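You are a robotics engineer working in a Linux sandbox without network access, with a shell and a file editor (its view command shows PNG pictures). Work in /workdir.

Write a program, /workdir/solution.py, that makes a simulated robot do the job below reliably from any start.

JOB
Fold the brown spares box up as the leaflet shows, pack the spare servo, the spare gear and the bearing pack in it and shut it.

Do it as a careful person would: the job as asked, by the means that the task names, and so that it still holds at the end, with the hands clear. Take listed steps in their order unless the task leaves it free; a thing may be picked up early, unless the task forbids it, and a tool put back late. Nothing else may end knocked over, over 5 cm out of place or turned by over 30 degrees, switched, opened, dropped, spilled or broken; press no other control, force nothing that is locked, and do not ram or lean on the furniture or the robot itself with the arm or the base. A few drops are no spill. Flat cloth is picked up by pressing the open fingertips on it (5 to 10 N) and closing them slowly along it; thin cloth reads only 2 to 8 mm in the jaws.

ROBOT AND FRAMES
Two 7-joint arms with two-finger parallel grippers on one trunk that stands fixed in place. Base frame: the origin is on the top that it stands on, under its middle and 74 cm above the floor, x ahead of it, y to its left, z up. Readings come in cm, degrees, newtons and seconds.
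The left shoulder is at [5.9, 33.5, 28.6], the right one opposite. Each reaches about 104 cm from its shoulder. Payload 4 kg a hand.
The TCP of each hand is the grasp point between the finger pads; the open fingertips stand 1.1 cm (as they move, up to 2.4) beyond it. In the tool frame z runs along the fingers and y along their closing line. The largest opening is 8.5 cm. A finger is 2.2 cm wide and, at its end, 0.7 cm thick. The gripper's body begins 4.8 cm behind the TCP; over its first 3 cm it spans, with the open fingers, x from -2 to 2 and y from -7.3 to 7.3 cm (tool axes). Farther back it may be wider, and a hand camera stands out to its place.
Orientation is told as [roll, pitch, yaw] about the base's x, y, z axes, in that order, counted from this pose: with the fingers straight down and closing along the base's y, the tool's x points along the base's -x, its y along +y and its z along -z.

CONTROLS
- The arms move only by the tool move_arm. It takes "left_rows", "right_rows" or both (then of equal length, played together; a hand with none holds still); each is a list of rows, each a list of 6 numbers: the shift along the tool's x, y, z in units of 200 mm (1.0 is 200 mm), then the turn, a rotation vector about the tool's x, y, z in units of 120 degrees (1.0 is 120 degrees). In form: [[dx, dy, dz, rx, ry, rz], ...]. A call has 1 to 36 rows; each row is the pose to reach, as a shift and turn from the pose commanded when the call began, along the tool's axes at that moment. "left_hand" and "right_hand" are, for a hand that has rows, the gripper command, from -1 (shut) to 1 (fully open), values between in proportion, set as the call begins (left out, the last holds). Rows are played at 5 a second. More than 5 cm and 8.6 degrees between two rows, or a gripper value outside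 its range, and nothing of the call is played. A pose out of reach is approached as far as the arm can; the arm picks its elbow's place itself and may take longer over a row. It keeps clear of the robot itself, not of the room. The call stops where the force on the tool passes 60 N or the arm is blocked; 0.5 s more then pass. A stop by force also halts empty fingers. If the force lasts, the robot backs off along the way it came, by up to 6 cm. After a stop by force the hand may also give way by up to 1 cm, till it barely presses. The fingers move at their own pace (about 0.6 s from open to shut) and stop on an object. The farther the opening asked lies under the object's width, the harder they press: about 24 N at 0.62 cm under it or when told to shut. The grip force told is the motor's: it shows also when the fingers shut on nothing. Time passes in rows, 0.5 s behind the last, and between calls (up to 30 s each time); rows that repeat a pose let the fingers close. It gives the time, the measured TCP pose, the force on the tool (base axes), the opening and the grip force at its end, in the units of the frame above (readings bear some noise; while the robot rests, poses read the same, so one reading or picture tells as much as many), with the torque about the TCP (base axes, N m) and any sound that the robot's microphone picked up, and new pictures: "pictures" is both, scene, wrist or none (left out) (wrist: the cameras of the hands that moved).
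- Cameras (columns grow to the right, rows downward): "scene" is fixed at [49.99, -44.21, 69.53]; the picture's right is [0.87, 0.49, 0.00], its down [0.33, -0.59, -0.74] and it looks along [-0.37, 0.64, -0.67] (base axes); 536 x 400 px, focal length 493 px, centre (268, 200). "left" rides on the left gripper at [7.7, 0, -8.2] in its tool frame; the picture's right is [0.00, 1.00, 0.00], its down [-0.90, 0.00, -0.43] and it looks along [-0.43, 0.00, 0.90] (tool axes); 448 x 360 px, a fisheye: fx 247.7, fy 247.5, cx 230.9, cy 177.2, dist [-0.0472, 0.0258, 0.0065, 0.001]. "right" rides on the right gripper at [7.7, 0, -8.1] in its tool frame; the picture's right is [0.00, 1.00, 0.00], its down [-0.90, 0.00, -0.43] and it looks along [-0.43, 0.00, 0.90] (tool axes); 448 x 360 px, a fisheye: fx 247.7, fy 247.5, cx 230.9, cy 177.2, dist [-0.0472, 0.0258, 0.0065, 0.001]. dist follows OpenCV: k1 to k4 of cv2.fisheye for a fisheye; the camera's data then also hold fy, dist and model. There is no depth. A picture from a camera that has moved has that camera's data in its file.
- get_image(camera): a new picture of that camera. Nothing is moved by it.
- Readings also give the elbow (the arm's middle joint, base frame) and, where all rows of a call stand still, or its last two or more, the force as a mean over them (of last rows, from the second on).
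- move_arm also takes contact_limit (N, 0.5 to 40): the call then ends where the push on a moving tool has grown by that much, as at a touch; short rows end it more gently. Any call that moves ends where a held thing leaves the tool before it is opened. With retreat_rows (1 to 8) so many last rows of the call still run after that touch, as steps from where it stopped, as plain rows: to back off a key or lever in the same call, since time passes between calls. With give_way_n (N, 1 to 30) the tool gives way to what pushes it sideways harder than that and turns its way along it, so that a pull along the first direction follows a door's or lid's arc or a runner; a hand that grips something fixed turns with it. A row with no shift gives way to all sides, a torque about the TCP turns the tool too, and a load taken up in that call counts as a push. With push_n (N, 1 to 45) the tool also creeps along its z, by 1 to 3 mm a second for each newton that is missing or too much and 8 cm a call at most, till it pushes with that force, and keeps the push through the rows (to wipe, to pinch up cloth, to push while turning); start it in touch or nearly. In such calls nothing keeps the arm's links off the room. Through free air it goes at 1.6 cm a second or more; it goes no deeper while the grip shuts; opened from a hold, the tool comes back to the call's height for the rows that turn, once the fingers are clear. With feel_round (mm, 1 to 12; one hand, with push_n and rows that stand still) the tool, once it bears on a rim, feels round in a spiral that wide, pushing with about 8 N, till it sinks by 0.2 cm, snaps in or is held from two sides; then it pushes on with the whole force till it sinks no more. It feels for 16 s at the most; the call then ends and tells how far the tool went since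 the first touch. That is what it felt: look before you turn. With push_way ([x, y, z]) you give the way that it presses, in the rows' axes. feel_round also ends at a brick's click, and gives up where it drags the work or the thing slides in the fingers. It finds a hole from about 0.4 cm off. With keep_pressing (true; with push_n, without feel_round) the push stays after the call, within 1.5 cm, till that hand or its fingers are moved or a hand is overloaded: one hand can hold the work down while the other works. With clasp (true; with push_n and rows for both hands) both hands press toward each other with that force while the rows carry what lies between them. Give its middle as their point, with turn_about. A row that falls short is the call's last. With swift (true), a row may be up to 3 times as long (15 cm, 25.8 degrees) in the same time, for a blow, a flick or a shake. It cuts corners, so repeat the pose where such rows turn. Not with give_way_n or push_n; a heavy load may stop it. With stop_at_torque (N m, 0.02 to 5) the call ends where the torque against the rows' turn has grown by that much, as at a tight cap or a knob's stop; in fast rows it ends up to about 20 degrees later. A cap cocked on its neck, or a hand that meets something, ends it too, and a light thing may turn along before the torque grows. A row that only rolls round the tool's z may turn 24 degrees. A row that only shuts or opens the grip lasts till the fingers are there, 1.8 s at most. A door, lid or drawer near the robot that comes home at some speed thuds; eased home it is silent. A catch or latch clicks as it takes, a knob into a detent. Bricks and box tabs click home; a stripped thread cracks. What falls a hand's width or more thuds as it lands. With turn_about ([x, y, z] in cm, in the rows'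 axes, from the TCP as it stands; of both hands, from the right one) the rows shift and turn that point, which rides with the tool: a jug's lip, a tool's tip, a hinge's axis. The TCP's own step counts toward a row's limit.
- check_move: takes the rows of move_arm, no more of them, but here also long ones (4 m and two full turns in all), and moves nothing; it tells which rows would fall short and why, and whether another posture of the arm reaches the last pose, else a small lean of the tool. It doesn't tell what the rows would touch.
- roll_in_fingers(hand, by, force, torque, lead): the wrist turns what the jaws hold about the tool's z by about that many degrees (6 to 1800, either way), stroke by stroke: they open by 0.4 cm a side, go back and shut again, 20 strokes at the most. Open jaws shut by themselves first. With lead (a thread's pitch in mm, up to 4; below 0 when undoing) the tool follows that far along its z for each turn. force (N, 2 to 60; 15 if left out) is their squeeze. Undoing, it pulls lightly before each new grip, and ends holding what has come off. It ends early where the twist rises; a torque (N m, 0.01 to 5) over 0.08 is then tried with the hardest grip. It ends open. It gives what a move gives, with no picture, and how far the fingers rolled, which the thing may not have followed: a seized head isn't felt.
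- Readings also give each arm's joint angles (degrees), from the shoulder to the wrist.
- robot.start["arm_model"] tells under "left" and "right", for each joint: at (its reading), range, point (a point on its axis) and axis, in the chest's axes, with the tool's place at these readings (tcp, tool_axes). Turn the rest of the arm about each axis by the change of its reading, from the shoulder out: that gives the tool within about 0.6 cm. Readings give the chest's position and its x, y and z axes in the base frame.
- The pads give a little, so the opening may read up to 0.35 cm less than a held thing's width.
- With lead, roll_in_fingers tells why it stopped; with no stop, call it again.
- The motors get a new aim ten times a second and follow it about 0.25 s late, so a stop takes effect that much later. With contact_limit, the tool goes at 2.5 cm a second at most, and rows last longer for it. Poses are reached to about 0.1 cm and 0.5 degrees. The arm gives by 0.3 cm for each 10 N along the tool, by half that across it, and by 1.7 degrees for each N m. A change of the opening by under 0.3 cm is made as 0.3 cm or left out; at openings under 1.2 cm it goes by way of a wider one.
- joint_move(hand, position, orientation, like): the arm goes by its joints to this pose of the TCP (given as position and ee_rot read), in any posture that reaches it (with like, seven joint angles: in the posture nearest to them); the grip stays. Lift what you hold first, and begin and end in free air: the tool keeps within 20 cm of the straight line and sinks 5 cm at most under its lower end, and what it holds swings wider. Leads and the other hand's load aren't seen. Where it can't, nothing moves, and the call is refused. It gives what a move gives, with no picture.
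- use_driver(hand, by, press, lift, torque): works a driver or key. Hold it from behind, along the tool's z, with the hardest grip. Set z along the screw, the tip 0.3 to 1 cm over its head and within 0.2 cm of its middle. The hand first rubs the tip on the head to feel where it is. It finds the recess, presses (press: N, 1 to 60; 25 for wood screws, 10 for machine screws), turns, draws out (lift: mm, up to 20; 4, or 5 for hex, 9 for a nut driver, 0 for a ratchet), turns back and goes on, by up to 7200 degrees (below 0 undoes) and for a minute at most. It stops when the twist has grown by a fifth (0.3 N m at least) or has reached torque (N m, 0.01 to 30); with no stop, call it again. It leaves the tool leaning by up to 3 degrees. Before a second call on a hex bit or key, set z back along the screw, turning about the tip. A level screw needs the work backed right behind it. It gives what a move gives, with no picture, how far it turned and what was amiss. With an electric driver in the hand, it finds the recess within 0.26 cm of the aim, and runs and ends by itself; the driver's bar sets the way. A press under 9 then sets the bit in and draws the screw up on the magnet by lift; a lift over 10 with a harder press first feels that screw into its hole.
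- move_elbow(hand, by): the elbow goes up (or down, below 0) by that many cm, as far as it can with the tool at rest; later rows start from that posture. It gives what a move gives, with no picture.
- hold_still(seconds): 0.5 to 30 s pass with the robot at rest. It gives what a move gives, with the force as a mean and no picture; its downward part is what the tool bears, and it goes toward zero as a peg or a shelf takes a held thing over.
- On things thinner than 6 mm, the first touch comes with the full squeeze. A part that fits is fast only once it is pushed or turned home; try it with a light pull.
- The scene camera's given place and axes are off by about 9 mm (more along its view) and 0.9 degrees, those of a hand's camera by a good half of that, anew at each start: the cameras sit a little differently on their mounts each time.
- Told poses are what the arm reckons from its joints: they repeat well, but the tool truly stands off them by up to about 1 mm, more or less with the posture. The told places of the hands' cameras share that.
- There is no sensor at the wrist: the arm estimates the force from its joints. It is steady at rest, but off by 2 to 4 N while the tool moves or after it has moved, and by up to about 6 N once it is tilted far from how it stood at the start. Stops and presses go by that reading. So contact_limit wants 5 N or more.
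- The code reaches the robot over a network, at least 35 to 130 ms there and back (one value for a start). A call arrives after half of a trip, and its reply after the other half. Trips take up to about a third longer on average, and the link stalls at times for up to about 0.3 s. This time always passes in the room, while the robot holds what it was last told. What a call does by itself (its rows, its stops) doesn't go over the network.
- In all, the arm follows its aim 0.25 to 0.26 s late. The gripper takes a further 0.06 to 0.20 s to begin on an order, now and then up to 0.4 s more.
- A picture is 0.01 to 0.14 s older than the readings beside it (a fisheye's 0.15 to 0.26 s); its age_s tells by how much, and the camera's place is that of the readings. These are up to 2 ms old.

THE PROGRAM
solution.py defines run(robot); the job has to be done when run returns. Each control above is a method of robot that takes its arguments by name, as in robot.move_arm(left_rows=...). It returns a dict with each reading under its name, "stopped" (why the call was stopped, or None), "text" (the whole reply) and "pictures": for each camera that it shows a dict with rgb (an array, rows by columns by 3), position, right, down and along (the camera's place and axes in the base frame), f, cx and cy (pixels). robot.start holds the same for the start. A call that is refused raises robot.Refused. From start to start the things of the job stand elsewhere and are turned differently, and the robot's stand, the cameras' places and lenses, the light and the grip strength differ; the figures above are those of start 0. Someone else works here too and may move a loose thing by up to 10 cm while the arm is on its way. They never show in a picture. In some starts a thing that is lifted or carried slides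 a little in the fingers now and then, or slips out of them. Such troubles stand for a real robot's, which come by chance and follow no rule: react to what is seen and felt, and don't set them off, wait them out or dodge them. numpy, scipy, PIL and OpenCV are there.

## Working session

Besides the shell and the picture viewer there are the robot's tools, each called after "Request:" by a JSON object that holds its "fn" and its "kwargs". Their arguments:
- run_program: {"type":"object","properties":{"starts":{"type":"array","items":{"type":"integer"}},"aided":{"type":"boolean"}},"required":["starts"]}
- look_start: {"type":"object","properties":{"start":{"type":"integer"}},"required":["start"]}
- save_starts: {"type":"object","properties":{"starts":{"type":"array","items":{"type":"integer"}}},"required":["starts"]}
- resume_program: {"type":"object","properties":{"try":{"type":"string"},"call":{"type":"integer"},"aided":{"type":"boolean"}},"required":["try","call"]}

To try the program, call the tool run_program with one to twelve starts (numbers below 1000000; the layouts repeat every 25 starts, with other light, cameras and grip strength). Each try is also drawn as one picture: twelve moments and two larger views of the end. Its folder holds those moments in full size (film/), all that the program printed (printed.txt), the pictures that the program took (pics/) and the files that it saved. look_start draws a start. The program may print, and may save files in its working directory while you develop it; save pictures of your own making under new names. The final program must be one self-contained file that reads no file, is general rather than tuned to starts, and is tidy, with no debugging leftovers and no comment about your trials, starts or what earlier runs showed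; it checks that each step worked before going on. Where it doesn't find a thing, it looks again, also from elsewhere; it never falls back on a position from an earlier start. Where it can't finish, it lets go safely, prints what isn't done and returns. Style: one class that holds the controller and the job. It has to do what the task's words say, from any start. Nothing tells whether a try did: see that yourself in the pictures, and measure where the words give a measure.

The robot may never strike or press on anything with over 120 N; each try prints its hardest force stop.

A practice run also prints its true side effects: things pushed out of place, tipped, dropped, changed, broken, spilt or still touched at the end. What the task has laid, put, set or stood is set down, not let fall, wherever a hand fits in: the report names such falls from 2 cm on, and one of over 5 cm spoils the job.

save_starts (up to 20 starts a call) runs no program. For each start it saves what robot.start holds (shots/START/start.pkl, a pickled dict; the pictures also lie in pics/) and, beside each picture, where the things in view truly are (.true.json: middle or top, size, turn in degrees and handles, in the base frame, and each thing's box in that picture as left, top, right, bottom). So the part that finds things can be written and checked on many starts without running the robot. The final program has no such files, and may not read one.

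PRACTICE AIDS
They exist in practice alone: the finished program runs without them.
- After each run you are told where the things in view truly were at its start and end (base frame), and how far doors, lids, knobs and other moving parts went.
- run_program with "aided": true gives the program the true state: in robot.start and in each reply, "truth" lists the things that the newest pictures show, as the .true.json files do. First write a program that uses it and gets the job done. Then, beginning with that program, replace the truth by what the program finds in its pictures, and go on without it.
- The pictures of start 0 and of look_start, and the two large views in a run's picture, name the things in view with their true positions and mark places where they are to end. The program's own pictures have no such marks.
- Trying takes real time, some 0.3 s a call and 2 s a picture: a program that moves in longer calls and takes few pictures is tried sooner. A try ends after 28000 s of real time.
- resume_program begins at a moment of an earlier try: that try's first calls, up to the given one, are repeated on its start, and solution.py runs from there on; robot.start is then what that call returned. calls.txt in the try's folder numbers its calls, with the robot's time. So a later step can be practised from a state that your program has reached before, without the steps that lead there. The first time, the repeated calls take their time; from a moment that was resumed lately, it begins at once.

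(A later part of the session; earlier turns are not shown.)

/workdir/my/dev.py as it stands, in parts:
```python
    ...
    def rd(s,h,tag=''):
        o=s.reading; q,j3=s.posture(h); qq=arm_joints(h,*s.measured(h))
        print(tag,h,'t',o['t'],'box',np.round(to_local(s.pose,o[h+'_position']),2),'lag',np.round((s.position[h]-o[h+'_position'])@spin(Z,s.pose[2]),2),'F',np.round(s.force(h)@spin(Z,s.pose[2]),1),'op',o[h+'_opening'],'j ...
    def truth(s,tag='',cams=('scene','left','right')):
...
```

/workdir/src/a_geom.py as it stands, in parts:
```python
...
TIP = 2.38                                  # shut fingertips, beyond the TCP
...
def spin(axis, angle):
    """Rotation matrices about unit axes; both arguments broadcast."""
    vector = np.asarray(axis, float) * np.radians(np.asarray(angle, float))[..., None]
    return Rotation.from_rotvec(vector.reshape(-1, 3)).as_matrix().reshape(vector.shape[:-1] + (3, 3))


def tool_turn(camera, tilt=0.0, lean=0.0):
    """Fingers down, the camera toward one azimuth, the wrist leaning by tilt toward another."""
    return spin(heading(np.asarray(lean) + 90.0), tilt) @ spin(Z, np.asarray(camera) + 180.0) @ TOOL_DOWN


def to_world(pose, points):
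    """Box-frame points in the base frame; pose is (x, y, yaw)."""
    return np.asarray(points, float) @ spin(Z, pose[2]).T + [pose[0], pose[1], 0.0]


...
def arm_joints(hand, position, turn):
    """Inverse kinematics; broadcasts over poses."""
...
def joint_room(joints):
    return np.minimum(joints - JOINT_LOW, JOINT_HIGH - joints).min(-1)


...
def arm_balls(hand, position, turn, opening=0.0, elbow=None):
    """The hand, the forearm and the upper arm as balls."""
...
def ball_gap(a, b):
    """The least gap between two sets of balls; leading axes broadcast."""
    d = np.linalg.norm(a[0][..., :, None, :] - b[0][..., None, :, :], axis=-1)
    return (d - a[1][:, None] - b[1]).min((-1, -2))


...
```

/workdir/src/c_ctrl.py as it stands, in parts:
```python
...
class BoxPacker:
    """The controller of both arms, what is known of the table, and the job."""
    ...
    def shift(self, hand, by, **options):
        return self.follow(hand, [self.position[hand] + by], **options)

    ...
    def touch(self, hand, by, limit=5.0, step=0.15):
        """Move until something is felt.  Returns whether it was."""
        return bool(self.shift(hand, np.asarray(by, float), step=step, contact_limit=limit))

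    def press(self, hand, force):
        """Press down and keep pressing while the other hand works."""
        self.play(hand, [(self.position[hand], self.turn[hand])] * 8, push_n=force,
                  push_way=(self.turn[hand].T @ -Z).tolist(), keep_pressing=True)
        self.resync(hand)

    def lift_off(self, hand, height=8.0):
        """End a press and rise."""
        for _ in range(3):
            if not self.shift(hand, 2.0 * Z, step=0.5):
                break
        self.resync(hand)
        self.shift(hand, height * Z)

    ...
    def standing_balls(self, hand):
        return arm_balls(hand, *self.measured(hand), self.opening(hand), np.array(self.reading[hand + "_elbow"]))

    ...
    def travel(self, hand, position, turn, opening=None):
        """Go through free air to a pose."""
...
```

```bash
cd /workdir && cat my/dev.py my/e14.py my/mk.sh my/off.py my/last.sh my/mont.py; cat my/lib0.py
```

```text
    # dev
    def log(self, hand, batch):
        t=self.reading['text']
        snd=[l for l in t.split('\n') if any(w in l for w in('sound','hear','click','thud','crack'))]
        if snd: print('SOUND',snd)
        st=self.reading['stopped']
        if st and 'as was asked' not in st: print('STOP',hand,st[:160])
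        if 'out of reach' in t: print('SHORT',[l[:200] for l in t.split('\n') if 'reach' in l])
    def rd(s,h,tag=''):
        o=s.reading; q,j3=s.posture(h); qq=arm_joints(h,*s.measured(h))
        print(tag,h,'t',o['t'],'box',np.round(to_local(s.pose,o[h+'_position']),2),'lag',np.round((s.position[h]-o[h+'_position'])@spin(Z,s.pose[2]),2),'F',np.round(s.force(h)@spin(Z,s.pose[2]),1),'op',o[h+'_opening'],'j3',j3,'dq',round(np.abs(q-qq).max()))
    def truth(s,tag='',cams=('scene','left','right')):
        seen={}
        for c in cams:
            for t in s.robot.get_image(camera=c).get('truth',[]):
                n=t['name']
                if 'now' in t: seen[n[17:]]=t['now']
                if n=='brown spares box': s.pose=np.array([*t['centre'][:2],t['yaw']]); s.tilt=t['tilt']
                if n=='box leaflet': s.leaflet=np.array([*t['centre'][:2],t['yaw']])
                if n in('spare servo','spare gear','bearing pack'): s.items[n]=np.array([*t['centre'][:2],t['yaw']])
        ch={k:v for k,v in sorted(seen.items()) if abs(v-s.angles.get(k,0))>0.8}
        s.angles.update(seen)
        print(tag,'TRUE',s.pose,s.tilt,ch)
    def two(s,work,spots,force=30):
        hold=hold_stroke(work.states[1::max(1,len(work.states)//5)]+work.states[-1:],spots)
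        c,h,i,k=s.assign(s.pose,work,hold)
        if h is None: raise Unfinished('no plan')
        print('plan',round(c,1),h,np.round(work.turns[i][:,0],2),np.round(work.turns[i][:,2],2),'hold',np.round(hold.places[k,-1],1),np.round(hold.turns[k][:,0],2),np.round(hold.turns[k][:,2],2))
        places,turn=s.placed(hold,k)
        if s.free_gap(OTHER[h],places[[0,-1]],turn,0).min()<3 and ball_gap(arm_balls(OTHER[h],places[[0,-1]],turn),s.standing_balls(h)).min()<4: s.park(h)
        s.take_hold(OTHER[h],hold,k,force); s.rd(OTHER[h],'hold')
        return (h,*s.placed(work,i))
    def do_ear(s,name,top=140,wait=10):
        h,P,R=s.two(ear_stroke(s.angles,name,top),STRIP)
        s.travel(h,P[0],R,opening=0); s.follow(h,P[1:]); s.rd(h,name); s.truth(cams=('scene',h))
        s.wait(wait); s.follow(h,P[:6:-1]); s.shift(h,6*Z); s.lift_off(OTHER[h]); s.truth('done')
    def carry(s,h,side,y,cam,to):
        R=tool_turn(s.pose[2]+cam); p=to_world(s.pose,[side*9.9,y,4.0])
        s.travel(h,p+6*Z,R,opening=4); s.follow(h,[p]); s.grip(h,0); s.rd(h,'grip')
        s.follow(h,[to_world(to,[side*9.9,y,4.0])],tool_turn(to[2]+cam),step=1.5); s.grip(h,4); s.shift(h,7*Z); s.truth('carried')
    def do_crease(s,name,hinge,L,top,wait,spots,show=()):
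        h,P,R=s.two(crease_stroke(s.angles,name,hinge,L,top),spots,35)
        u=spin(Z,s.pose[2])@PANELS[name][2]
        s.travel(h,P[0],R,opening=0); s.follow(h,[P[1]+0.5*Z]); s.touch(h,-1.2*Z); z=s.position[h][2]
        s.touch(h,-1.6*u,step=0.1); s.rd(h,'edge')
        d=u*((s.position[h]-P[1])@u+0.8)+Z*(z-P[1][2]); print('corr',np.round(d,2)); P=P+d
        a=2
        for t in show:
            s.follow(h,P[a:3+t//5]); a=3+t//5; s.rd(h,t); s.truth(cams=('scene',h))
        s.follow(h,P[a:]); s.rd(h,top); s.truth(cams=('scene',h))
        return h,P,u
FLOOR=[(x,y) for x in(-5,0,5) for y in(-4,0,4)]
LID=[(x,y) for x in(-4,0,4) for y in(15,19,23)]
STRIP=[(x,y) for x in(-4,4) for y in(-15,-4,3,15,22)]
def run(robot):
    b=BoxPacker(robot); b.truth(); h='right'
    R=spin(Z,b.pose[2])@tool_turn(-90,12,0)
    W=lambda y,z:to_world(b.pose,[0,y,z])-R[:,2]*2.38
    b.shift(h,3*Z); b.travel(h,W(-15,11),R,opening=0)
    b.follow(h,[W(-14.5,6.5),W(-10.5,7.6),W(-6.7,8.1),W(-5.0,6.9)],step=1)
    for y,z in((-3.0,5.5),(-2.8,4.4),(-3.1,3.3),(-3.7,2.4),(-4.5,1.8),(-5.2,1.5),(-5.8,1.4),(-6.3,1.4),(-6.8,1.4)):
        b.follow(h,[W(y,z)],step=0.4); b.rd(h,(y,z)); b.truth(cams=('scene',h))
    b.wait(3); b.follow(h,[W(-4,1.5),W(-2.5,4),W(-2.5,10)],step=1); b.truth('released')
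cd /workdir; cat src/a_geom.py src/b_moves.py src/c_ctrl.py src/d_plan.py my/dev.py my/$1.py > solution.py; python -m py_compile solution.py
import pickle,time,json,glob
src=open('/workdir/solution.py').read(); exec(src)
class Fake:
    def __init__(s,n): s.start=pickle.load(open(f'/workdir/shots/{n}/start.pkl','rb'))
def true_things(n):
    T={}
    for f in glob.glob(f'/workdir/shots/{n}/pics/*.true.json'):
        for t in json.load(open(f))['things']: T[t['name']]=t
    return T
np.set_printoptions(suppress=True,linewidth=200,precision=2)
cd /workdir; date; cat $(ls -d runs/* | tail -1)/printed.txt | cut -c1-${1:-220}
import sys,cv2,numpy as np,glob
# usage: mont.py run names... -> my/m.png
run=sys.argv[1]; ims=[]
for n in sys.argv[2:]:
    for f in sorted(glob.glob(f'runs/{run}*/pics/{n}*.png')):
        im=cv2.imread(f); im=cv2.resize(im,(600,480)); cv2.putText(im,f.split('/')[-1],(5,20),0,0.7,(0,255,255),2); ims.append(im)
c=min(3,len(ims))
while len(ims)%c: ims.append(np.zeros_like(ims[0]))
cv2.imwrite('my/m.png',np.vstack([np.hstack(ims[i:i+c]) for i in range(0,len(ims),c)]))
import numpy as np, cv2, pickle
from scipy.spatial.transform import Rotation as Rot, Slerp
R0 = np.diag([-1.0, 1.0, -1.0])
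def unit(v):
    v=np.asarray(v,float); return v/np.linalg.norm(v)
def rpy(a): return Rot.from_euler('xyz', a, degrees=True).as_matrix() @ R0
def to_rpy(R): return Rot.from_matrix(R @ R0.T).as_euler('xyz', degrees=True)
def frame(z, y):
    z=unit(z); y=np.asarray(y,float); y=unit(y-z*(y@z)); return np.column_stack([np.cross(y,z),y,z])
def rays(pic, uv):
    uv=np.asarray(uv,float).reshape(-1,2)
    x=(uv[:,0]-pic['cx'])/pic['f']; y=(uv[:,1]-pic['cy'])/pic.get('fy',pic['f'])
    if pic.get('model')=='fisheye':
        k=pic['dist']; rd=np.hypot(x,y); th=rd.copy()
        for _ in range(8):
            t2=th*th; th=rd/(1+t2*(k[0]+t2*(k[1]+t2*(k[2]+t2*k[3]))))
        s=np.sin(th)/np.maximum(rd,1e-9); d=np.column_stack([x*s,y*s,np.cos(th)])
    else: d=np.column_stack([x,y,np.ones_like(x)]); d/=np.linalg.norm(d,axis=1)[:,None]
    return d@np.array([pic['right'],pic['down'],pic['along']])
def on_plane(pic, uv, z=0.0):
    d=rays(pic,uv); p=np.asarray(pic['position']); return p+d*((z-p[2])/d[:,2])[:,None]
def project(pic, P):
    P=np.asarray(P,float); c=(P-np.asarray(pic['position']))@np.array([pic['right'],pic['down'],pic['along']]).T
    if pic.get('model')=='fisheye':
        k=pic['dist']; r=np.hypot(c[...,0],c[...,1]); th=np.arctan2(r,c[...,2]); t2=th*th
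        s=th*(1+t2*(k[0]+t2*(k[1]+t2*(k[2]+t2*k[3]))))/np.maximum(r,1e-9)
    else: s=1/np.maximum(c[...,2],1e-6)
    return np.stack([pic['cx']+pic['f']*c[...,0]*s, pic['cy']+pic.get('fy',pic['f'])*c[...,1]*s],-1)
CAM_P=np.array([7.7,0,-8.15]); CAM_A=unit([-0.43,0,0.90])
def cam_pose(pos, along, right):
    a=unit(along); r=np.asarray(right,float); r=unit(r-a*(r@a)); d=np.cross(a,r)
    C=np.column_stack([r,d,a]); Ct=np.column_stack([[0,1,0],np.cross(CAM_A,[0,1,0]),CAM_A])
    R=C@Ct.T
    return np.asarray(pos)-R@CAM_P, R
class Base:
    def __init__(s, robot):
        s.r=robot; s.last=robot.start
        s.p={h:np.array(robot.start[h+'_position']) for h in('left','right')}
        s.R={h:rpy(robot.start[h+'_ee_rot']) for h in('left','right')}
    def rows(s,h,poses):
        return [[*(s.R[h].T@(p-s.p[h])/20), *(Rot.from_matrix(s.R[h].T@R).as_rotvec(degrees=True)/120)] for p,R in poses]
    def line(s,h,p,R=None,step=4.0,rstep=8.0):
        R=s.R[h] if R is None else R; p=np.asarray(p,float)
        rv=Rot.from_matrix(s.R[h].T@R).as_rotvec()
        n=int(max(1,np.ceil(np.linalg.norm(p-s.p[h])/step),np.ceil(np.degrees(np.linalg.norm(rv))/rstep)))
        return [(s.p[h]+(p-s.p[h])*k/n, s.R[h]@Rot.from_rotvec(rv*k/n).as_matrix()) for k in range(1,n+1)]
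    def play(s,h,poses,grip=None,**kw):
        for i in range(0,len(poses),36):
            ch=poses[i:i+36]
            a={h+'_rows':s.rows(h,ch)}
            if grip is not None: a[h+'_hand']=grip
            o=s.last=s.r.move_arm(**a,**kw)
            if o['stopped'] and 'left the tool' in o['stopped']:
                s.p[h]=np.array(o[h+'_position']); s.R[h]=rpy(o[h+'_ee_rot'])
                k=int(np.argmin([np.linalg.norm(p-s.p[h]) for p,_ in ch]))
                return s.play(h,s.line(h,*ch[k])+poses[i+k+1:],grip,**kw)
            if o['stopped']:
                (print('stopped',o['stopped'][:150]) if 'as was asked' not in o['stopped'] else 0); s.p[h]=np.array(o[h+'_position']); s.R[h]=rpy(o[h+'_ee_rot']); return o
            s.p[h],s.R[h]=ch[-1]
            if 'out of reach' in o['text'] or 'fell short' in o['text']:
                print('SHORT',[l[:200] for l in o['text'].split('\n') if 'reach' in l or 'short' in l]); s.p[h]=np.array(o[h+'_position']); s.R[h]=rpy(o[h+'_ee_rot'])
        e=np.linalg.norm(np.array(o[h+'_position'])-s.p[h])
        if e>0.5: print('off by',round(e,2))
        snd=[l for l in o['text'].split('\n') if any(w in l for w in('sound','hear','click','thud','crack'))]
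        if snd: print('SOUND',snd)
        return o
    def go(s,h,p,R=None,grip=None,step=4.0,**kw): return s.play(h,s.line(h,p,R,step),grip,**kw)

SIGN={'left':np.array([-1,1,1,1,1,1,1.]),'right':np.array([1,1,-1,1,-1,1,-1.])}
SH={'left':np.array([6,33,28.58]),'right':np.array([6,-33,28.58])}
LO=np.array([-175,-126,-175,2,-175,-117,-175.]); HI=np.array([175,126,175,145,175,117,175.])
def ik(h,p,R,sw=0.0):
    w=np.asarray(p)-R[:,2]*30.95; d=w-SH[h]; L=np.linalg.norm(d); u=d/L
    a,b=42.08,31.43
    c=np.clip((a*a+L*L-b*b)/(2*a*L),-1,1)
    up=unit(np.array([0,0,1.])-u*u[2]); sd=np.cross(u,up)
    n=up*np.cos(np.radians(sw))+sd*np.sin(np.radians(sw))
    e=u*c+n*np.sqrt(1-c*c); f=unit(d-a*e)
    y=unit(np.cross(n,u)); E=np.column_stack([np.cross(y,e),y,e]); F=np.column_stack([np.cross(y,f),y,f])
    def zyz(M,flip):
        A=np.arctan2(M[1,2],M[0,2]); B=np.arccos(np.clip(M[2,2],-1,1)); C=np.arctan2(M[2,1],-M[2,0])
        if flip(A,C): A,B,C=A+np.pi,-B,C+np.pi
        return [A,B,C]
    q=zyz(E,lambda A,C:abs(C)>np.pi/2)+[np.arccos(np.clip(e@f,-1,1))]+zyz(F.T@R@np.diag([-1,-1,1.]),lambda A,C:abs(A)>np.pi/2)
    q=(np.degrees(q)*SIGN[h]+180)%360-180
    return q
def tiplen(op): return float(np.interp(op,[0,1,2.12,4.23,6.44,8.53],[2.38,2.41,2.40,2.21,1.79,1.07]))
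def dirv(az,el=0): return np.array([np.cos(np.radians(az))*np.cos(np.radians(el)),np.sin(np.radians(az))*np.cos(np.radians(el)),np.sin(np.radians(el))])
def tool(cam_az,tilt=0,lean_az=0):
    """fingers down, camera toward cam_az, the body leaning by tilt toward lean_az"""
    R=rpy([0,0,cam_az+180])
    return Rot.from_rotvec(np.radians(tilt)*np.cross([0,0,1],dirv(lean_az))).as_matrix()@R
class Dev(Base):
    def __init__(s,robot):
        Base.__init__(s,robot); s.T={}; s.note(robot.start)
    def note(s,o):
        for t in o.get('truth',[]): s.T[t['name'].replace('brown spares box','').strip() or 'box']=t
    def jm(s,h,p,R,sw=0):
        q=ik(h,p,R,sw)
        o=s.last=s.r.joint_move(hand=h,position=list(map(float,p)),orientation=list(map(float,to_rpy(R))),like=list(map(float,q)))
        print('jm',h,np.round(q),o[h+'_joint angles'],o['stopped'])
        s.p[h]=np.array(p,float); s.R[h]=R
        return o
    def rd(s,h,tag='',o=None):
        o=o or s.last
        print(tag,h,'t',o['t'],'p',o[h+'_position'],'cmd',np.round(s.p[h],2),'F',o[h+'_wrist_force'],'op',o[h+'_opening'],[l for l in o['text'].split('\n') if 'sound' in l or 'hear' in l or 'click' in l])
    def ang(s,tag='',cams=('scene',)):
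        seen={}
        for c in cams:
            o=s.r.get_image(camera=c); s.note(o)
            for t in o.get('truth',[]):
                if 'now' in t: seen[t['name'][17:]]=t['now']
        b=s.T.get('box')
        print(tag,'ANG',b and (b['centre'],b['yaw'],b['tilt']),{k:v for k,v in sorted(seen.items()) if abs(v)>0.6})
    def boxframe(s):
        b=s.T['box']; c=np.array(b['centre'],float); c[2]=0
        ax=[np.array(t['axis'])*(1 if np.array(t['axis'])@dirv(b['yaw'])>0 else -1) for n,t in s.T.items() if n in('front wall','back wall')]
        s.c=c; s.yaw=b['yaw']
        s.B=np.column_stack([dirv(s.yaw),dirv(s.yaw+90),[0,0,1]])
    def W(s,x,y,z): return s.c+s.B@np.array([x,y,z],float)
    def touch(s,h,v,lim=5,step=0.15):
        return s.go(h,s.p[h]+np.asarray(v),step=step,contact_limit=lim)
    def hold(s,h,n=20,way=(0,0,-1),rows=5):
        o=s.last=s.r.move_arm(**{h+'_rows':[[0]*6]*rows},push_n=n,push_way=list(map(float,s.R[h].T@np.array(way,float))),keep_pressing=True)
        s.p[h]=np.array(o[h+'_position']); s.rd(h,'hold'); 
        if o['stopped']: print(o['stopped'])

    def sync(s,h):
        s.p[h]=np.array(s.last[h+'_position']); s.R[h]=rpy(s.last[h+'_ee_rot'])
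    def tipgo(s,h,tip,R=None,grip=None,L=2.38,**kw):
        R=s.R[h] if R is None else R
        return s.go(h,np.asarray(tip)-R[:,2]*L,R,grip,**kw)
    def anchor(s,h,x,y,R,n=35):
        s.tipgo(h,s.W(x,y,9),R,grip=-1); s.tipgo(h,s.W(x,y,1.2),R)
        s.touch(h,[0,0,-1.5]); s.hold(h,n,rows=8)
    def release(s,h,up=9):
        s.go(h,s.p[h]+[0,0,2],step=0.7); s.sync(h); s.go(h,s.p[h]+[0,0,up-2])
    def crease(s,h,H,u,L,R,top,wait,rr=None,show=()):
        w=abs(R[:,0]@u)*1.1+abs(R[:,1]@u)*0.6; Z=np.array([0,0,1.])
        s.tipgo(h,H+u*(L+0.7+w)+Z*8,R,grip=-1); s.tipgo(h,H+u*(L+0.7+w)+Z*0.4,R)
        s.touch(h,[0,0,-1.2]); z0=s.p[h][2]
        s.touch(h,-u*1.4,step=0.1); s.rd(h,'edge')
        p0=s.p[h].copy(); p0[2]=z0
        rr=rr or L-1.0
        def P(th):
            r=np.interp(th,[0,30,75],[L-0.5,L-0.7,rr]); t=np.radians(th)
            off=np.interp(th,[0,45,90],[0,0,0.15])
            return p0+u*(r*np.cos(t)-L+off*np.sin(t))+Z*(r*np.sin(t)-off*np.cos(t)+np.interp(th,[45,90],[0,0.15]))
        s.go(h,P(0)); last=0
        for t1 in list(show)+[top]:
            s.play(h,[(P(t),R) for t in np.linspace(last,t1,int(np.ceil((t1-last)/4))+1)[1:]]); last=t1
            s.rd(h,t1); s.ang(t1,cams=('scene',h))
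        if wait: s.r.hold_still(seconds=wait)
        s.play(h,[(P(t),R) for t in np.linspace(top,45,8)]); s.go(h,s.p[h]+u*1.5); s.go(h,s.p[h]+Z*6)
        s.ang('released',cams=('scene',h))
    def ear(s,h,sx,sy,R,top=140,wait=10,z=2.0,r=4.0):
        Hh=np.array([sx*9.95,sy*7.33,z]); out=np.array([0,sy,0.]); inn=np.array([-sx,0,0.])
        def P(th):
            t=np.radians(th); d=out*np.cos(t)+inn*np.sin(t); n=s.B@(out*np.sin(t)-inn*np.cos(t))
            w=abs(R[:,0]@n)*1.1+abs(R[:,1]@n)*0.6
            return s.W(*(Hh+d*r))+n*(w+0.15)-R[:,2]*2.38
        s.go(h,P(-25)+[0,0,6],R,grip=-1); s.go(h,P(-25))
        s.play(h,[(P(t),R) for t in np.linspace(-20,top,20)]); s.rd(h,top); s.ang(top,cams=('scene',h))
        s.r.hold_still(seconds=wait)
        s.play(h,[(P(t),R) for t in np.linspace(top,45,10)]); s.go(h,s.p[h]+[0,0,6])
        s.ang('released',cams=('scene',h))
def margin(q): return float(np.min(np.minimum(q-LO,HI-q)))
def look_pose(h,pos,along):
    a=unit(along); r0=unit(np.cross(a,[0,0,1.])) if abs(a[2])<0.99 else np.array([1.,0,0]); best=None
    for roll in range(0,360,15):
        r=Rot.from_rotvec(a*np.radians(roll)).apply(r0); p,R=cam_pose(pos,a,r)
        m=margin(ik(h,p,R))
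        if best is None or m>best[0]: best=(m,p,R)
    print('look',h,pos,round(best[0]))
    return best[1:]
```

View /workdir/my/leafA.png

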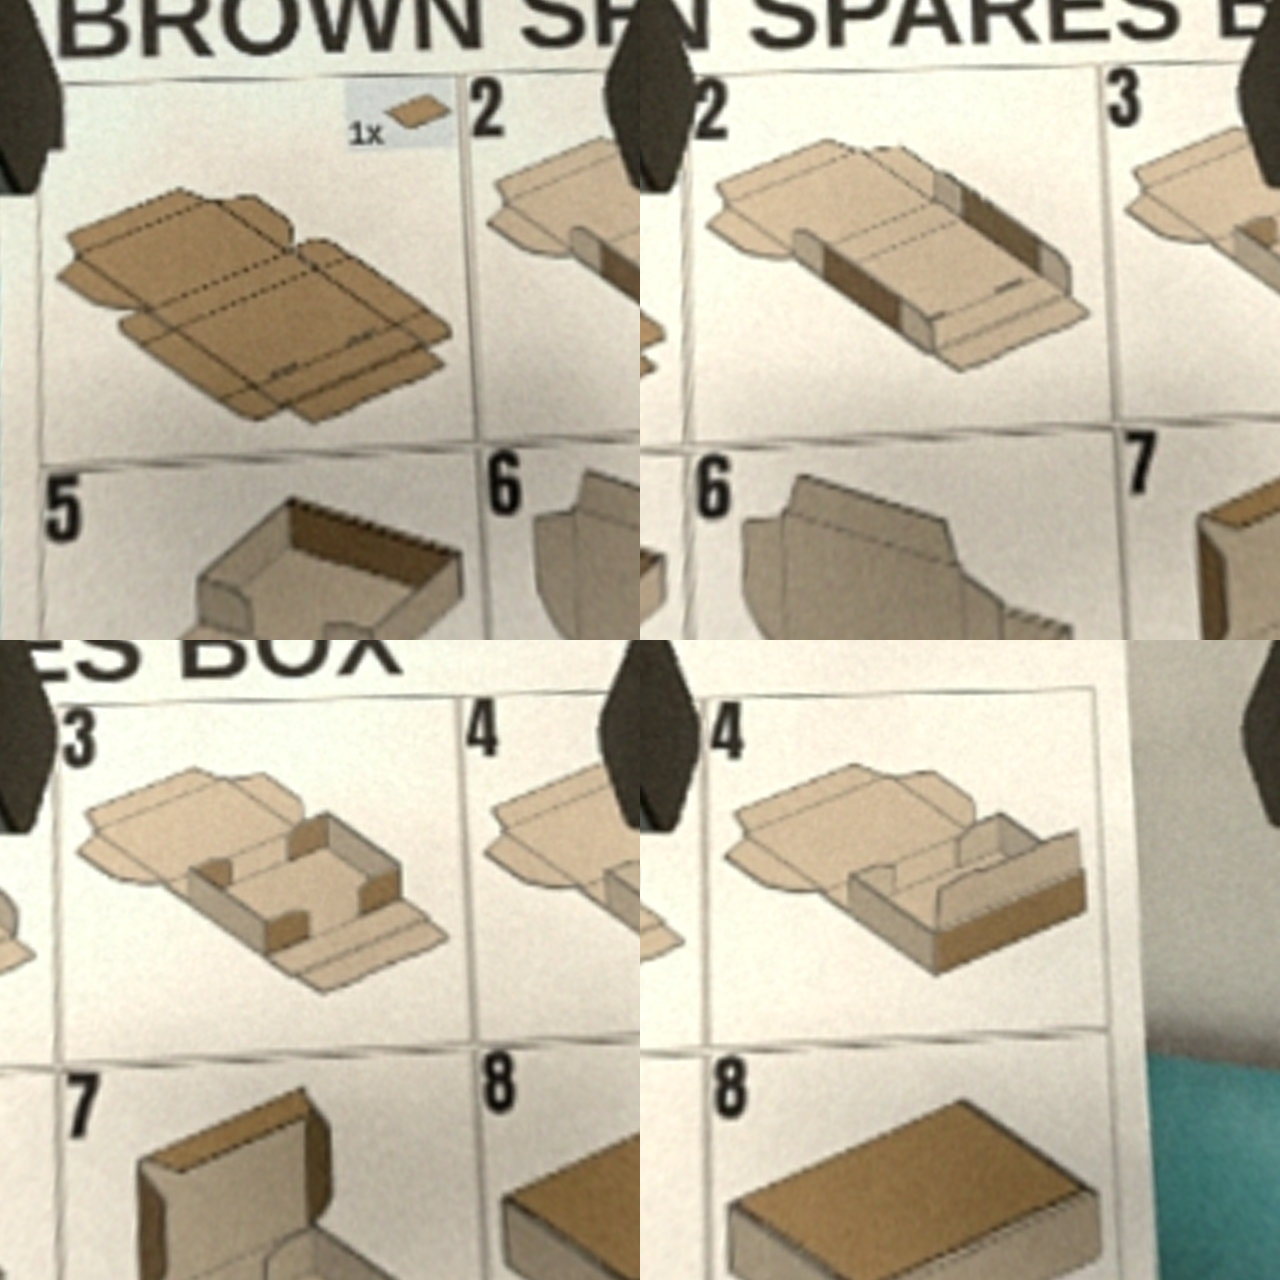

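View /workdir/my/leafB.png

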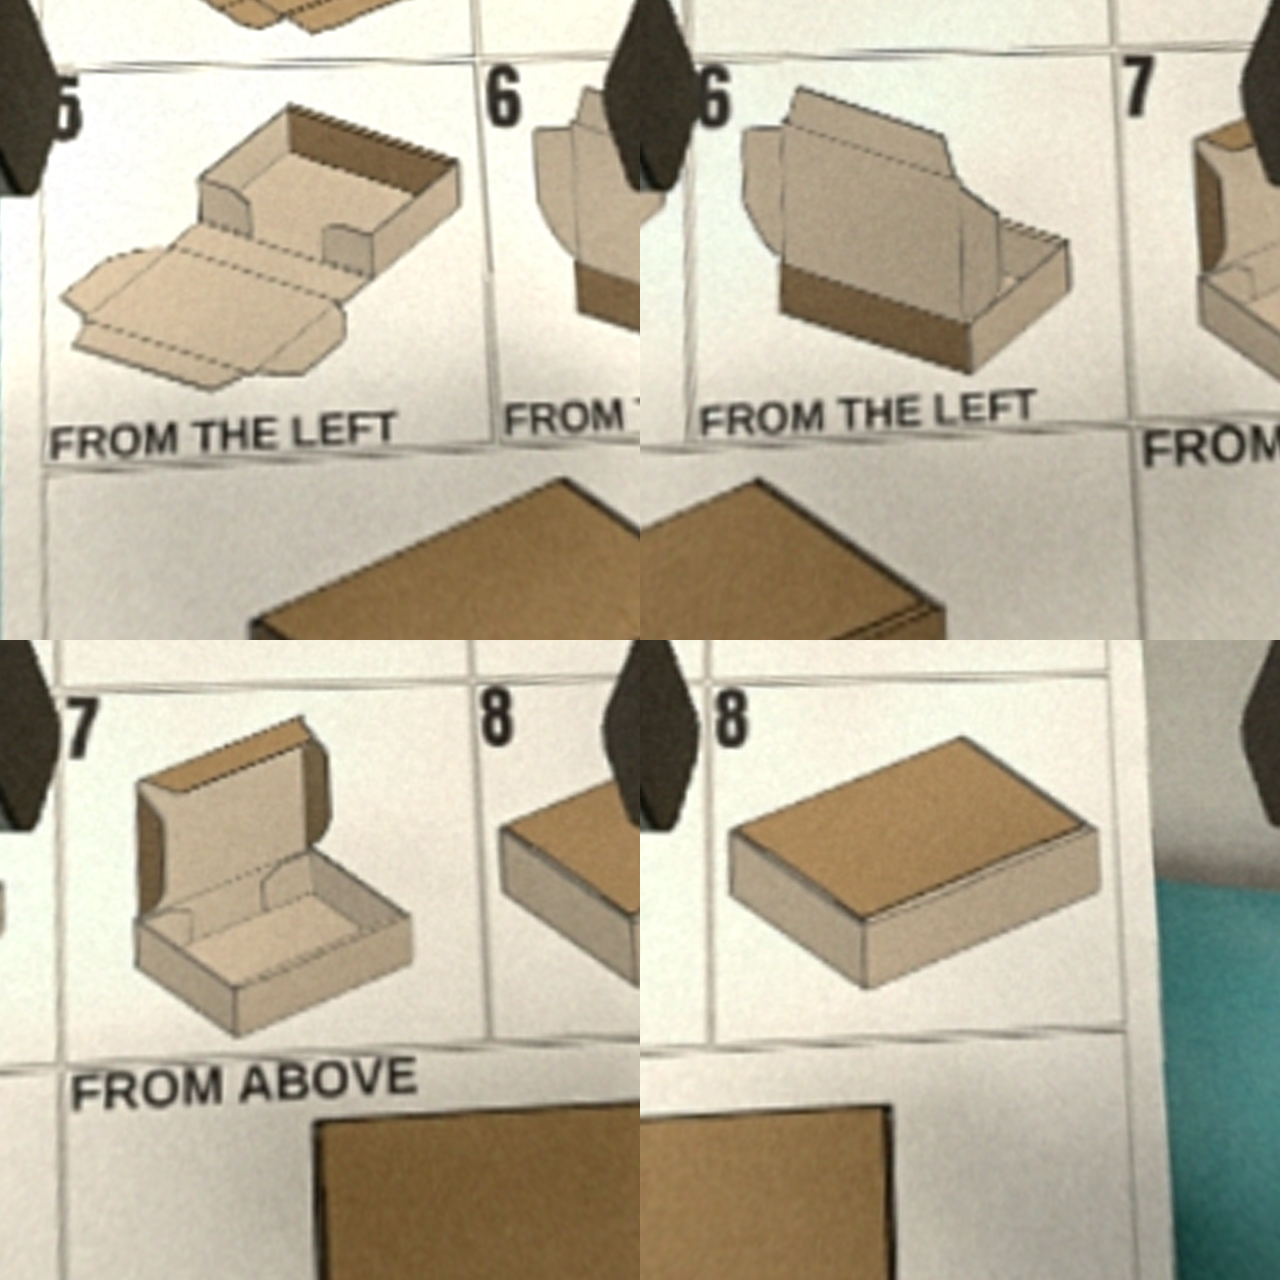

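```bash
cd /workdir && sh my/last.sh; ls runs/025_start22 runs/025_start22/pics | head -60; python - <<'E'
import json,glob
T={}
for f in glob.glob('shots/22/pics/*.true.json'):
    for t in json.load(open(f))['things']: T[t['name']]=t
for k,v in T.items(): print(k, {a:b for a,b in v.items() if a!='name'})
E
```

```text
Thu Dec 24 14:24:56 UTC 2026
 TRUE [25.8 -5.9  7. ] 0 {'front wall': 50.0, 'inner wall': 34.5, 'left back ear': 80.6, 'left front ear': 81.7, 'left side': 75.7, 'right back ear': 81.7, 'right front ear': 81.3, 'right side': 76.7}
(-3.0, 5.5) right t 362.8 box [ 0.53 -3.03  8.02] lag [-0.03  0.03 -0.19] F [ 1.  -5.2  6.4] op 0.0 j3 -0.6 dq 1
 TRUE [25.8 -5.9  7. ] 0 {'front wall': 90.9, 'inner wall': 83.2, 'left front ear': 93.4, 'left side': 78.2, 'right front ear': 91.5, 'right side': 78.1, 'wall top': 7.1}
(-2.8, 4.4) right t 364.1 box [ 0.55 -2.96  7.51] lag [-0.06  0.16 -0.78] F [-1.4 -9.  19.6] op 0.0 j3 -0.3 dq 0
 TRUE [25.8 -5.9  7. ] 0 {'inner wall': 89.5, 'left side': 79.4, 'right side': 79.1, 'wall top': 8.8}
(-3.1, 3.3) right t 365.3 box [ 0.56 -3.01  6.75] lag [-0.06 -0.09 -1.12] F [-4.8 -4.  29.1] op 0.0 j3 -0.5 dq 1
 TRUE [25.8 -5.9  7. ] 0 {'inner wall': 99.1, 'left front ear': 91.9, 'left side': 81.2, 'right side': 80.6, 'wall top': 11.5}
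(-3.7, 2.4) right t 366.6 box [ 0.61 -3.17  6.03] lag [-0.11 -0.53 -1.3 ] F [-4.2  3.4 31.6] op 0.0 j3 -0.9 dq 1
 TRUE [25.8 -6.   7. ] 0 {'inner wall': 105.2, 'left side': 82.3, 'right side': 82.1, 'wall top': 16.8}
(-4.5, 1.8) right t 367.9 box [ 0.61 -3.55  5.38] lag [-0.12 -0.95 -1.25] F [-4.1 12.5 29.5] op 0.0 j3 -1.6 dq 1
 TRUE [25.8 -6.   7. ] 0 {'front wall': 89.0, 'inner wall': 108.8, 'left front ear': 89.4, 'left side': 83.7, 'right front ear': 89.4, 'right side': 83.7, 'wall top': 26.3}
(-5.2, 1.5) right t 369.0 box [ 0.65 -4.1   4.85] lag [-0.15 -1.1  -1.02] F [-3.2 14.3 22.5] op 0.0 j3 -1.8 dq 2
 TRUE [25.9 -6.1  7. ] 0 {'inner wall': 111.1, 'left side': 85.0, 'right side': 85.0, 'wall top': 35.0}
(-5.8, 1.4) right t 370.1 box [ 0.66 -4.86  4.33] lag [-0.17 -0.94 -0.6 ] F [-2.3 15.3 12.7] op 0.0 j3 -1.8 dq 2
 TRUE [26.  -6.3  8. ] 0 {'inner wall': 113.5, 'left side': 86.2, 'right side': 86.2, 'wall top': 44.8}
(-6.3, 1.4) right t 371.1 box [ 0.59 -5.84  3.81] lag [-0.1  -0.47 -0.08] F [0.1 8.5 2.8] op 0.0 j3 -1.5 dq 2
 TRUE [26.  -6.4  8. ] 0 {'front wall': 90.6, 'inner wall': 121.8, 'left side': 87.5, 'right side': 87.5, 'wall top': 54.6}
(-6.8, 1.4) right t 372.2 box [ 0.62 -5.87  3.82] lag [-0.12 -0.94 -0.09] F [ 0.  15.4  0.6] op 0.0 j3 -1.4 dq 1
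 TRUE [26.1 -6.6  8. ] 0 {}
released TRUE [26.1 -6.6  8. ] 0 {'front wall': 52.2, 'inner wall': 69.9, 'left front ear': 81.7, 'left side': 79.2, 'right front ear': 81.3, 'right side': 80.7, 'wall top': 29.8}
runs/025_start22:
calls.txt
film
film.png
pics
printed.txt
solution.py

runs/025_start22/pics:
214_right.json
214_right.png
215_scene.json
215_scene.png
216_left.json
216_left.png
217_right.json
217_right.png
222_scene.json
222_scene.png
223_right.json
223_right.png
225_scene.json
225_scene.png
226_right.json
226_right.png
228_scene.json
228_scene.png
229_right.json
229_right.png
231_scene.json
231_scene.png
232_right.json
232_right.png
234_scene.json
234_scene.png
235_right.json
235_right.png
237_scene.json
237_scene.png
238_right.json
238_right.png
240_scene.json
240_scene.png
241_right.json
241_right.png
243_scene.json
243_scene.png
244_right.json
244_right.png
246_scene.json
246_scene.png
247_right.json
247_right.png
250_scene.json
250_scene.png
251_left.json
251_left.png
252_right.json
252_right.png
brown spares box {'centre': [25.5, -21.3, 0.2], 'size': [19.3, 15.3, 0.3], 'yaw': 12.0, 'tilt': 0, 'foot_top_z': [0.0, 0.3], 'box': [14, -100, 179, 47]}
spare servo {'centre': [25.2, -60.3, 1.0], 'size': [5.4, 4.2, 2.0], 'yaw': 97.0, 'tilt': 0, 'foot_top_z': [0.0, 2.0]}
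brown spares box inside {'top': [25.4, -21.1, 0.3], 'size': [16.6, 11.6], 'yaw': 12.0}
spare gear {'centre': [26.5, -52.2, 1.0], 'size': [5.1, 5.1, 2.0], 'yaw': 30.0, 'tilt': 0, 'foot_top_z': [0.0, 2.0], 'box': [-26, -7, -1, 30]}
bearing pack {'centre': [26.1, 18.0, 1.1], 'size': [5.6, 4.0, 2.1], 'yaw': -119.0, 'tilt': 0, 'foot_top_z': [0.0, 2.1], 'box': [318, -68, 380, -16]}
brown spares box inner wall {'centre': [28.7, -36.5, 0.2], 'handles': [[29.0, -38.0, 0.2]], 'moves': 'turns', 'axis': [-0.98, -0.21, 0.0], 'pivot': [28.2, -34.1, 0.2], 'now': 0.0, 'shut_open': [90.0, 0.0], 'box': [-18, -69, 92, 66]}
brown spares box right front ear {'centre': [39.4, -28.8, 0.2], 'handles': [[39.4, -31.1, 0.2]], 'moves': 'turns', 'axis': [-0.98, -0.21, 0.0], 'pivot': [38.8, -25.9, 0.2], 'now': -0.0, 'shut_open': [90.0, 0.0], 'box': [44, 23, 86, 63]}
brown spares box wall top {'centre': [28.1, -33.8, 0.2], 'moves': 'turns', 'axis': [-0.98, -0.21, 0.0], 'pivot': [28.0, -33.5, 0.2], 'now': -0.0, 'shut_open': [90.0, 0.0], 'box': [-4, -71, 94, 58]}
brown spares box front wall {'centre': [27.5, -31.1, 0.2], 'moves': 'turns', 'axis': [-0.98, -0.21, 0.0], 'pivot': [27.0, -28.8, 0.2], 'now': -0.0, 'shut_open': [90.0, 0.0], 'box': [-4, -83, 116, 59]}
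brown spares box right back ear {'centre': [35.2, -9.0, 0.2], 'handles': [[34.3, -7.1, 0.2]], 'moves': 'turns', 'axis': [0.98, 0.21, 0.0], 'pivot': [35.8, -11.6, 0.2], 'now': 0.0, 'shut_open': [90.0, 0.0], 'box': [149, -19, 196, 17]}
brown spares box right lid wing {'centre': [32.1, 0.5, 0.2], 'handles': [[33.2, 1.9, 0.2]], 'moves': 'turns', 'axis': [0.21, -0.98, 0.0], 'pivot': [30.4, -0.2, 0.2], 'now': 0.0, 'shut_open': [90.0, 0.0], 'box': [188, -38, 280, -5]}
brown spares box right side {'centre': [37.3, -18.8, 0.2], 'moves': 'turns', 'axis': [0.21, -0.98, 0.0], 'pivot': [34.9, -19.3, 0.2], 'now': 0.0, 'shut_open': [90.0, 0.0], 'box': [68, -12, 165, 52]}
brown spares box left front ear {'centre': [15.8, -33.8, 0.2], 'handles': [[17.2, -35.8, 0.2]], 'moves': 'turns', 'axis': [-0.98, -0.21, 0.0], 'pivot': [15.1, -31.0, 0.2], 'now': -0.0, 'shut_open': [90.0, 0.0], 'box': [27, -72, 64, -46]}
brown spares box back wall {'centre': [23.4, -11.4, 0.2], 'moves': 'turns', 'axis': [0.98, 0.21, 0.0], 'pivot': [23.9, -13.8, 0.2], 'now': -0.0, 'shut_open': [90.0, 0.0], 'box': [104, -102, 200, 0]}
brown spares box lid {'centre': [21.4, -2.1, 0.2], 'moves': 'turns', 'axis': [0.98, 0.21, 0.0], 'pivot': [22.9, -9.1, 0.2], 'now': 0.0, 'shut_open': [90.0, 0.0], 'box': [144, -102, 283, -16]}
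```

```bash
cd /workdir && tail -45 runs/025_start22/calls.txt | cut -c1-150; python my/mont.py 025 234_right 243_right 247_right 234_scene 246_scene 250_scene
```

```text
171 340.2 s get_image
172 345.8 s hold_still
173 347.5 s move_arm
174 350.3 s move_arm
175 351.2 s move_arm
176 351.3 s get_image
177 351.3 s get_image
178 351.4 s get_image
179 351.5 s get_image
180 351.5 s get_image
181 352.3 s move_arm
182 356.8 s move_arm
183 360.8 s move_arm
184 362.8 s move_arm
185 362.8 s get_image
186 362.9 s get_image
187 364.1 s move_arm
188 364.1 s get_image
189 364.1 s get_image
190 365.3 s move_arm
191 365.4 s get_image
192 365.4 s get_image
193 366.6 s move_arm
194 366.6 s get_image
195 366.7 s get_image
196 367.9 s move_arm
197 367.9 s get_image
198 368.0 s get_image
199 369.0 s move_arm
200 369.0 s get_image
201 369.1 s get_image
202 370.1 s move_arm
203 370.1 s get_image
204 370.2 s get_image
205 371.1 s move_arm
206 371.2 s get_image
207 371.2 s get_image
208 372.2 s move_arm
209 372.2 s get_image
210 372.3 s get_image
211 375.9 s hold_still
212 378.8 s move_arm
213 378.9 s get_image
214 378.9 s get_image
215 379.0 s get_image
```

View /workdir/my/m.png

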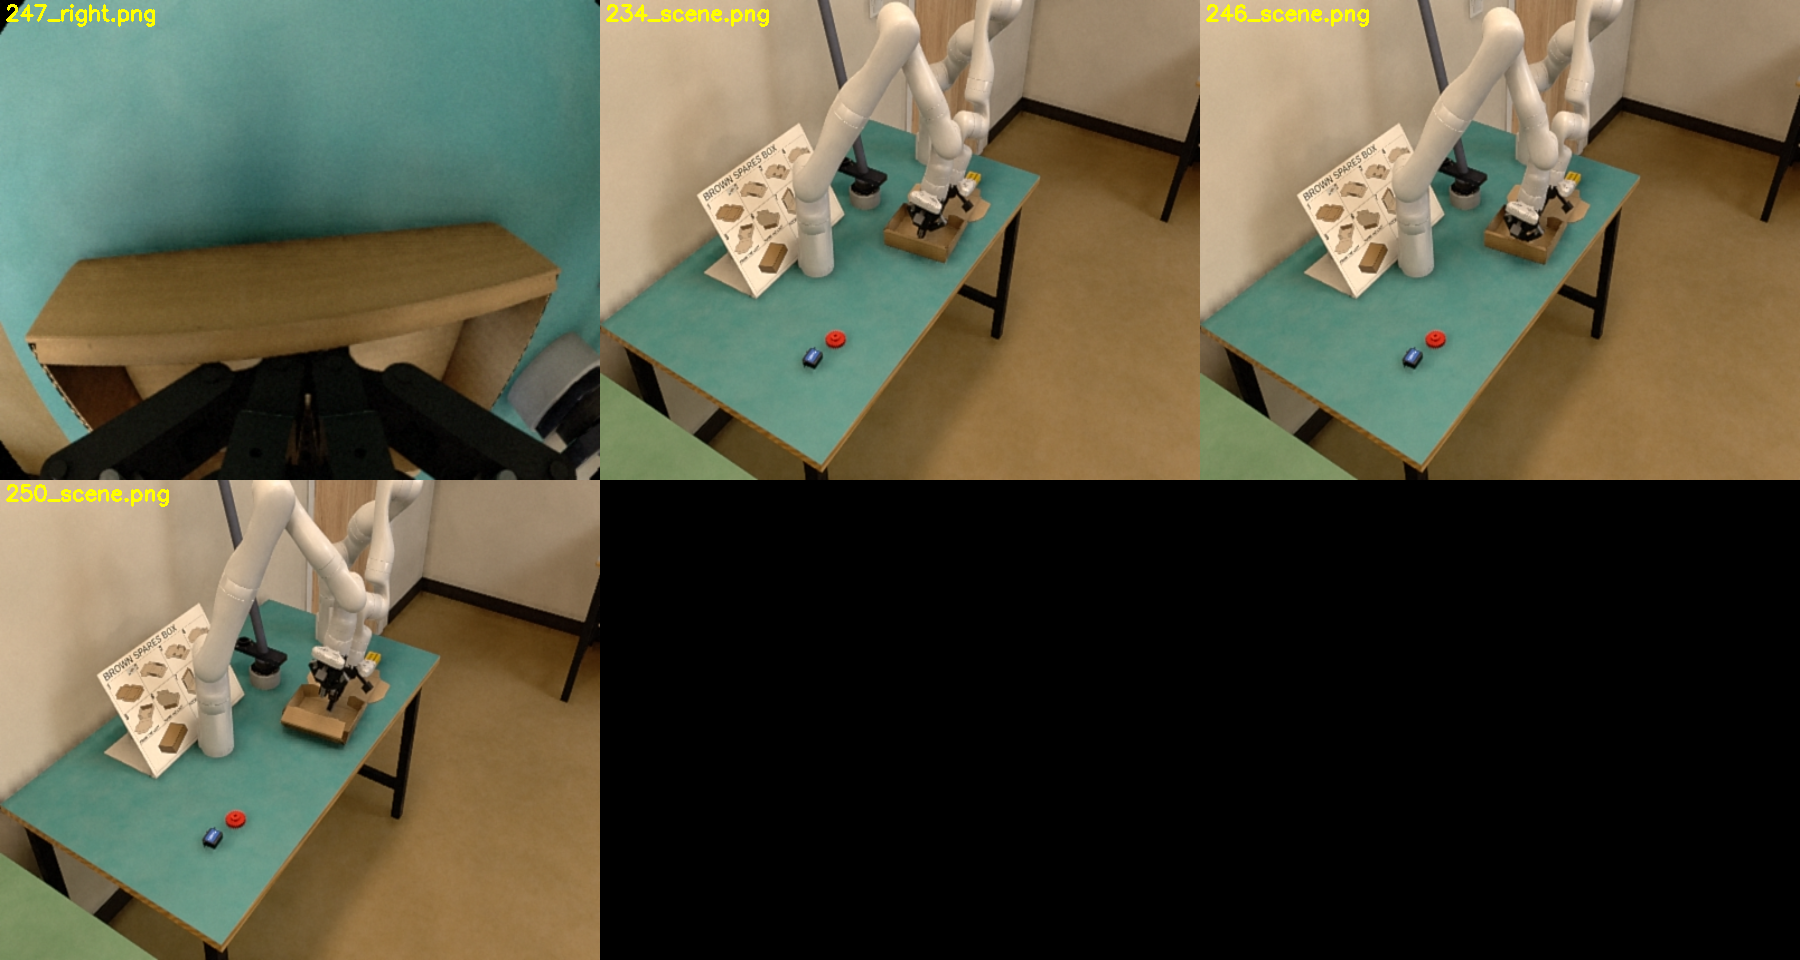

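```bash
cd /workdir && cat > my/e15.py <<'E'
def run(robot):
    b=BoxPacker(robot); b.truth(); h='right'; o='left'
    b.rd(h); b.rd(o)
    u=spin(Z,b.pose[2])
    b.shift(h,u@[0,-0.5,0],step=0.2); b.rd(h); 
    b.shift(h,u@[0,0,-0.9],step=0.2); b.rd(h); b.truth(cams=('scene',h))
    b.press(h,30); b.rd(h); b.truth(cams=('scene',h))
    b.lift_off(o); b.truth(); b.rd(h)
    best=None
    for x in(-7,7):
      for cam in range(0,360,30):
        for tilt in(20,30,40):
          for lean in range(0,360,30):
            R=u@tool_turn(cam,tilt,lean); p=to_world(b.pose,[x,-7.4,5.6])-R[:,2]*TIP
            g=ball_gap(arm_balls(o,p,R),b.standing_balls(h)); j=joint_room(arm_joints(o,p,R))
            sc=min(g,4)+0.1*min(j,15)-0.03*tilt
            if j>0 and(best is None or sc>best[0]): best=(sc,g,j,x,cam,tilt,lean,p,R)
    print(best[:7]); p,R=best[7:]
    b.travel(o,p+4*Z,R,opening=0); b.touch(o,-5*Z); b.rd(o); b.truth()
    for i in range(6):
        b.shift(o,-0.25*Z,step=0.1); b.rd(o); b.truth(cams=('scene',h,o))
    b.lift_off(o); b.truth(); b.lift_off(h); b.truth('end')
E
sh my/mk.sh e15
```

```text
(no output)
```

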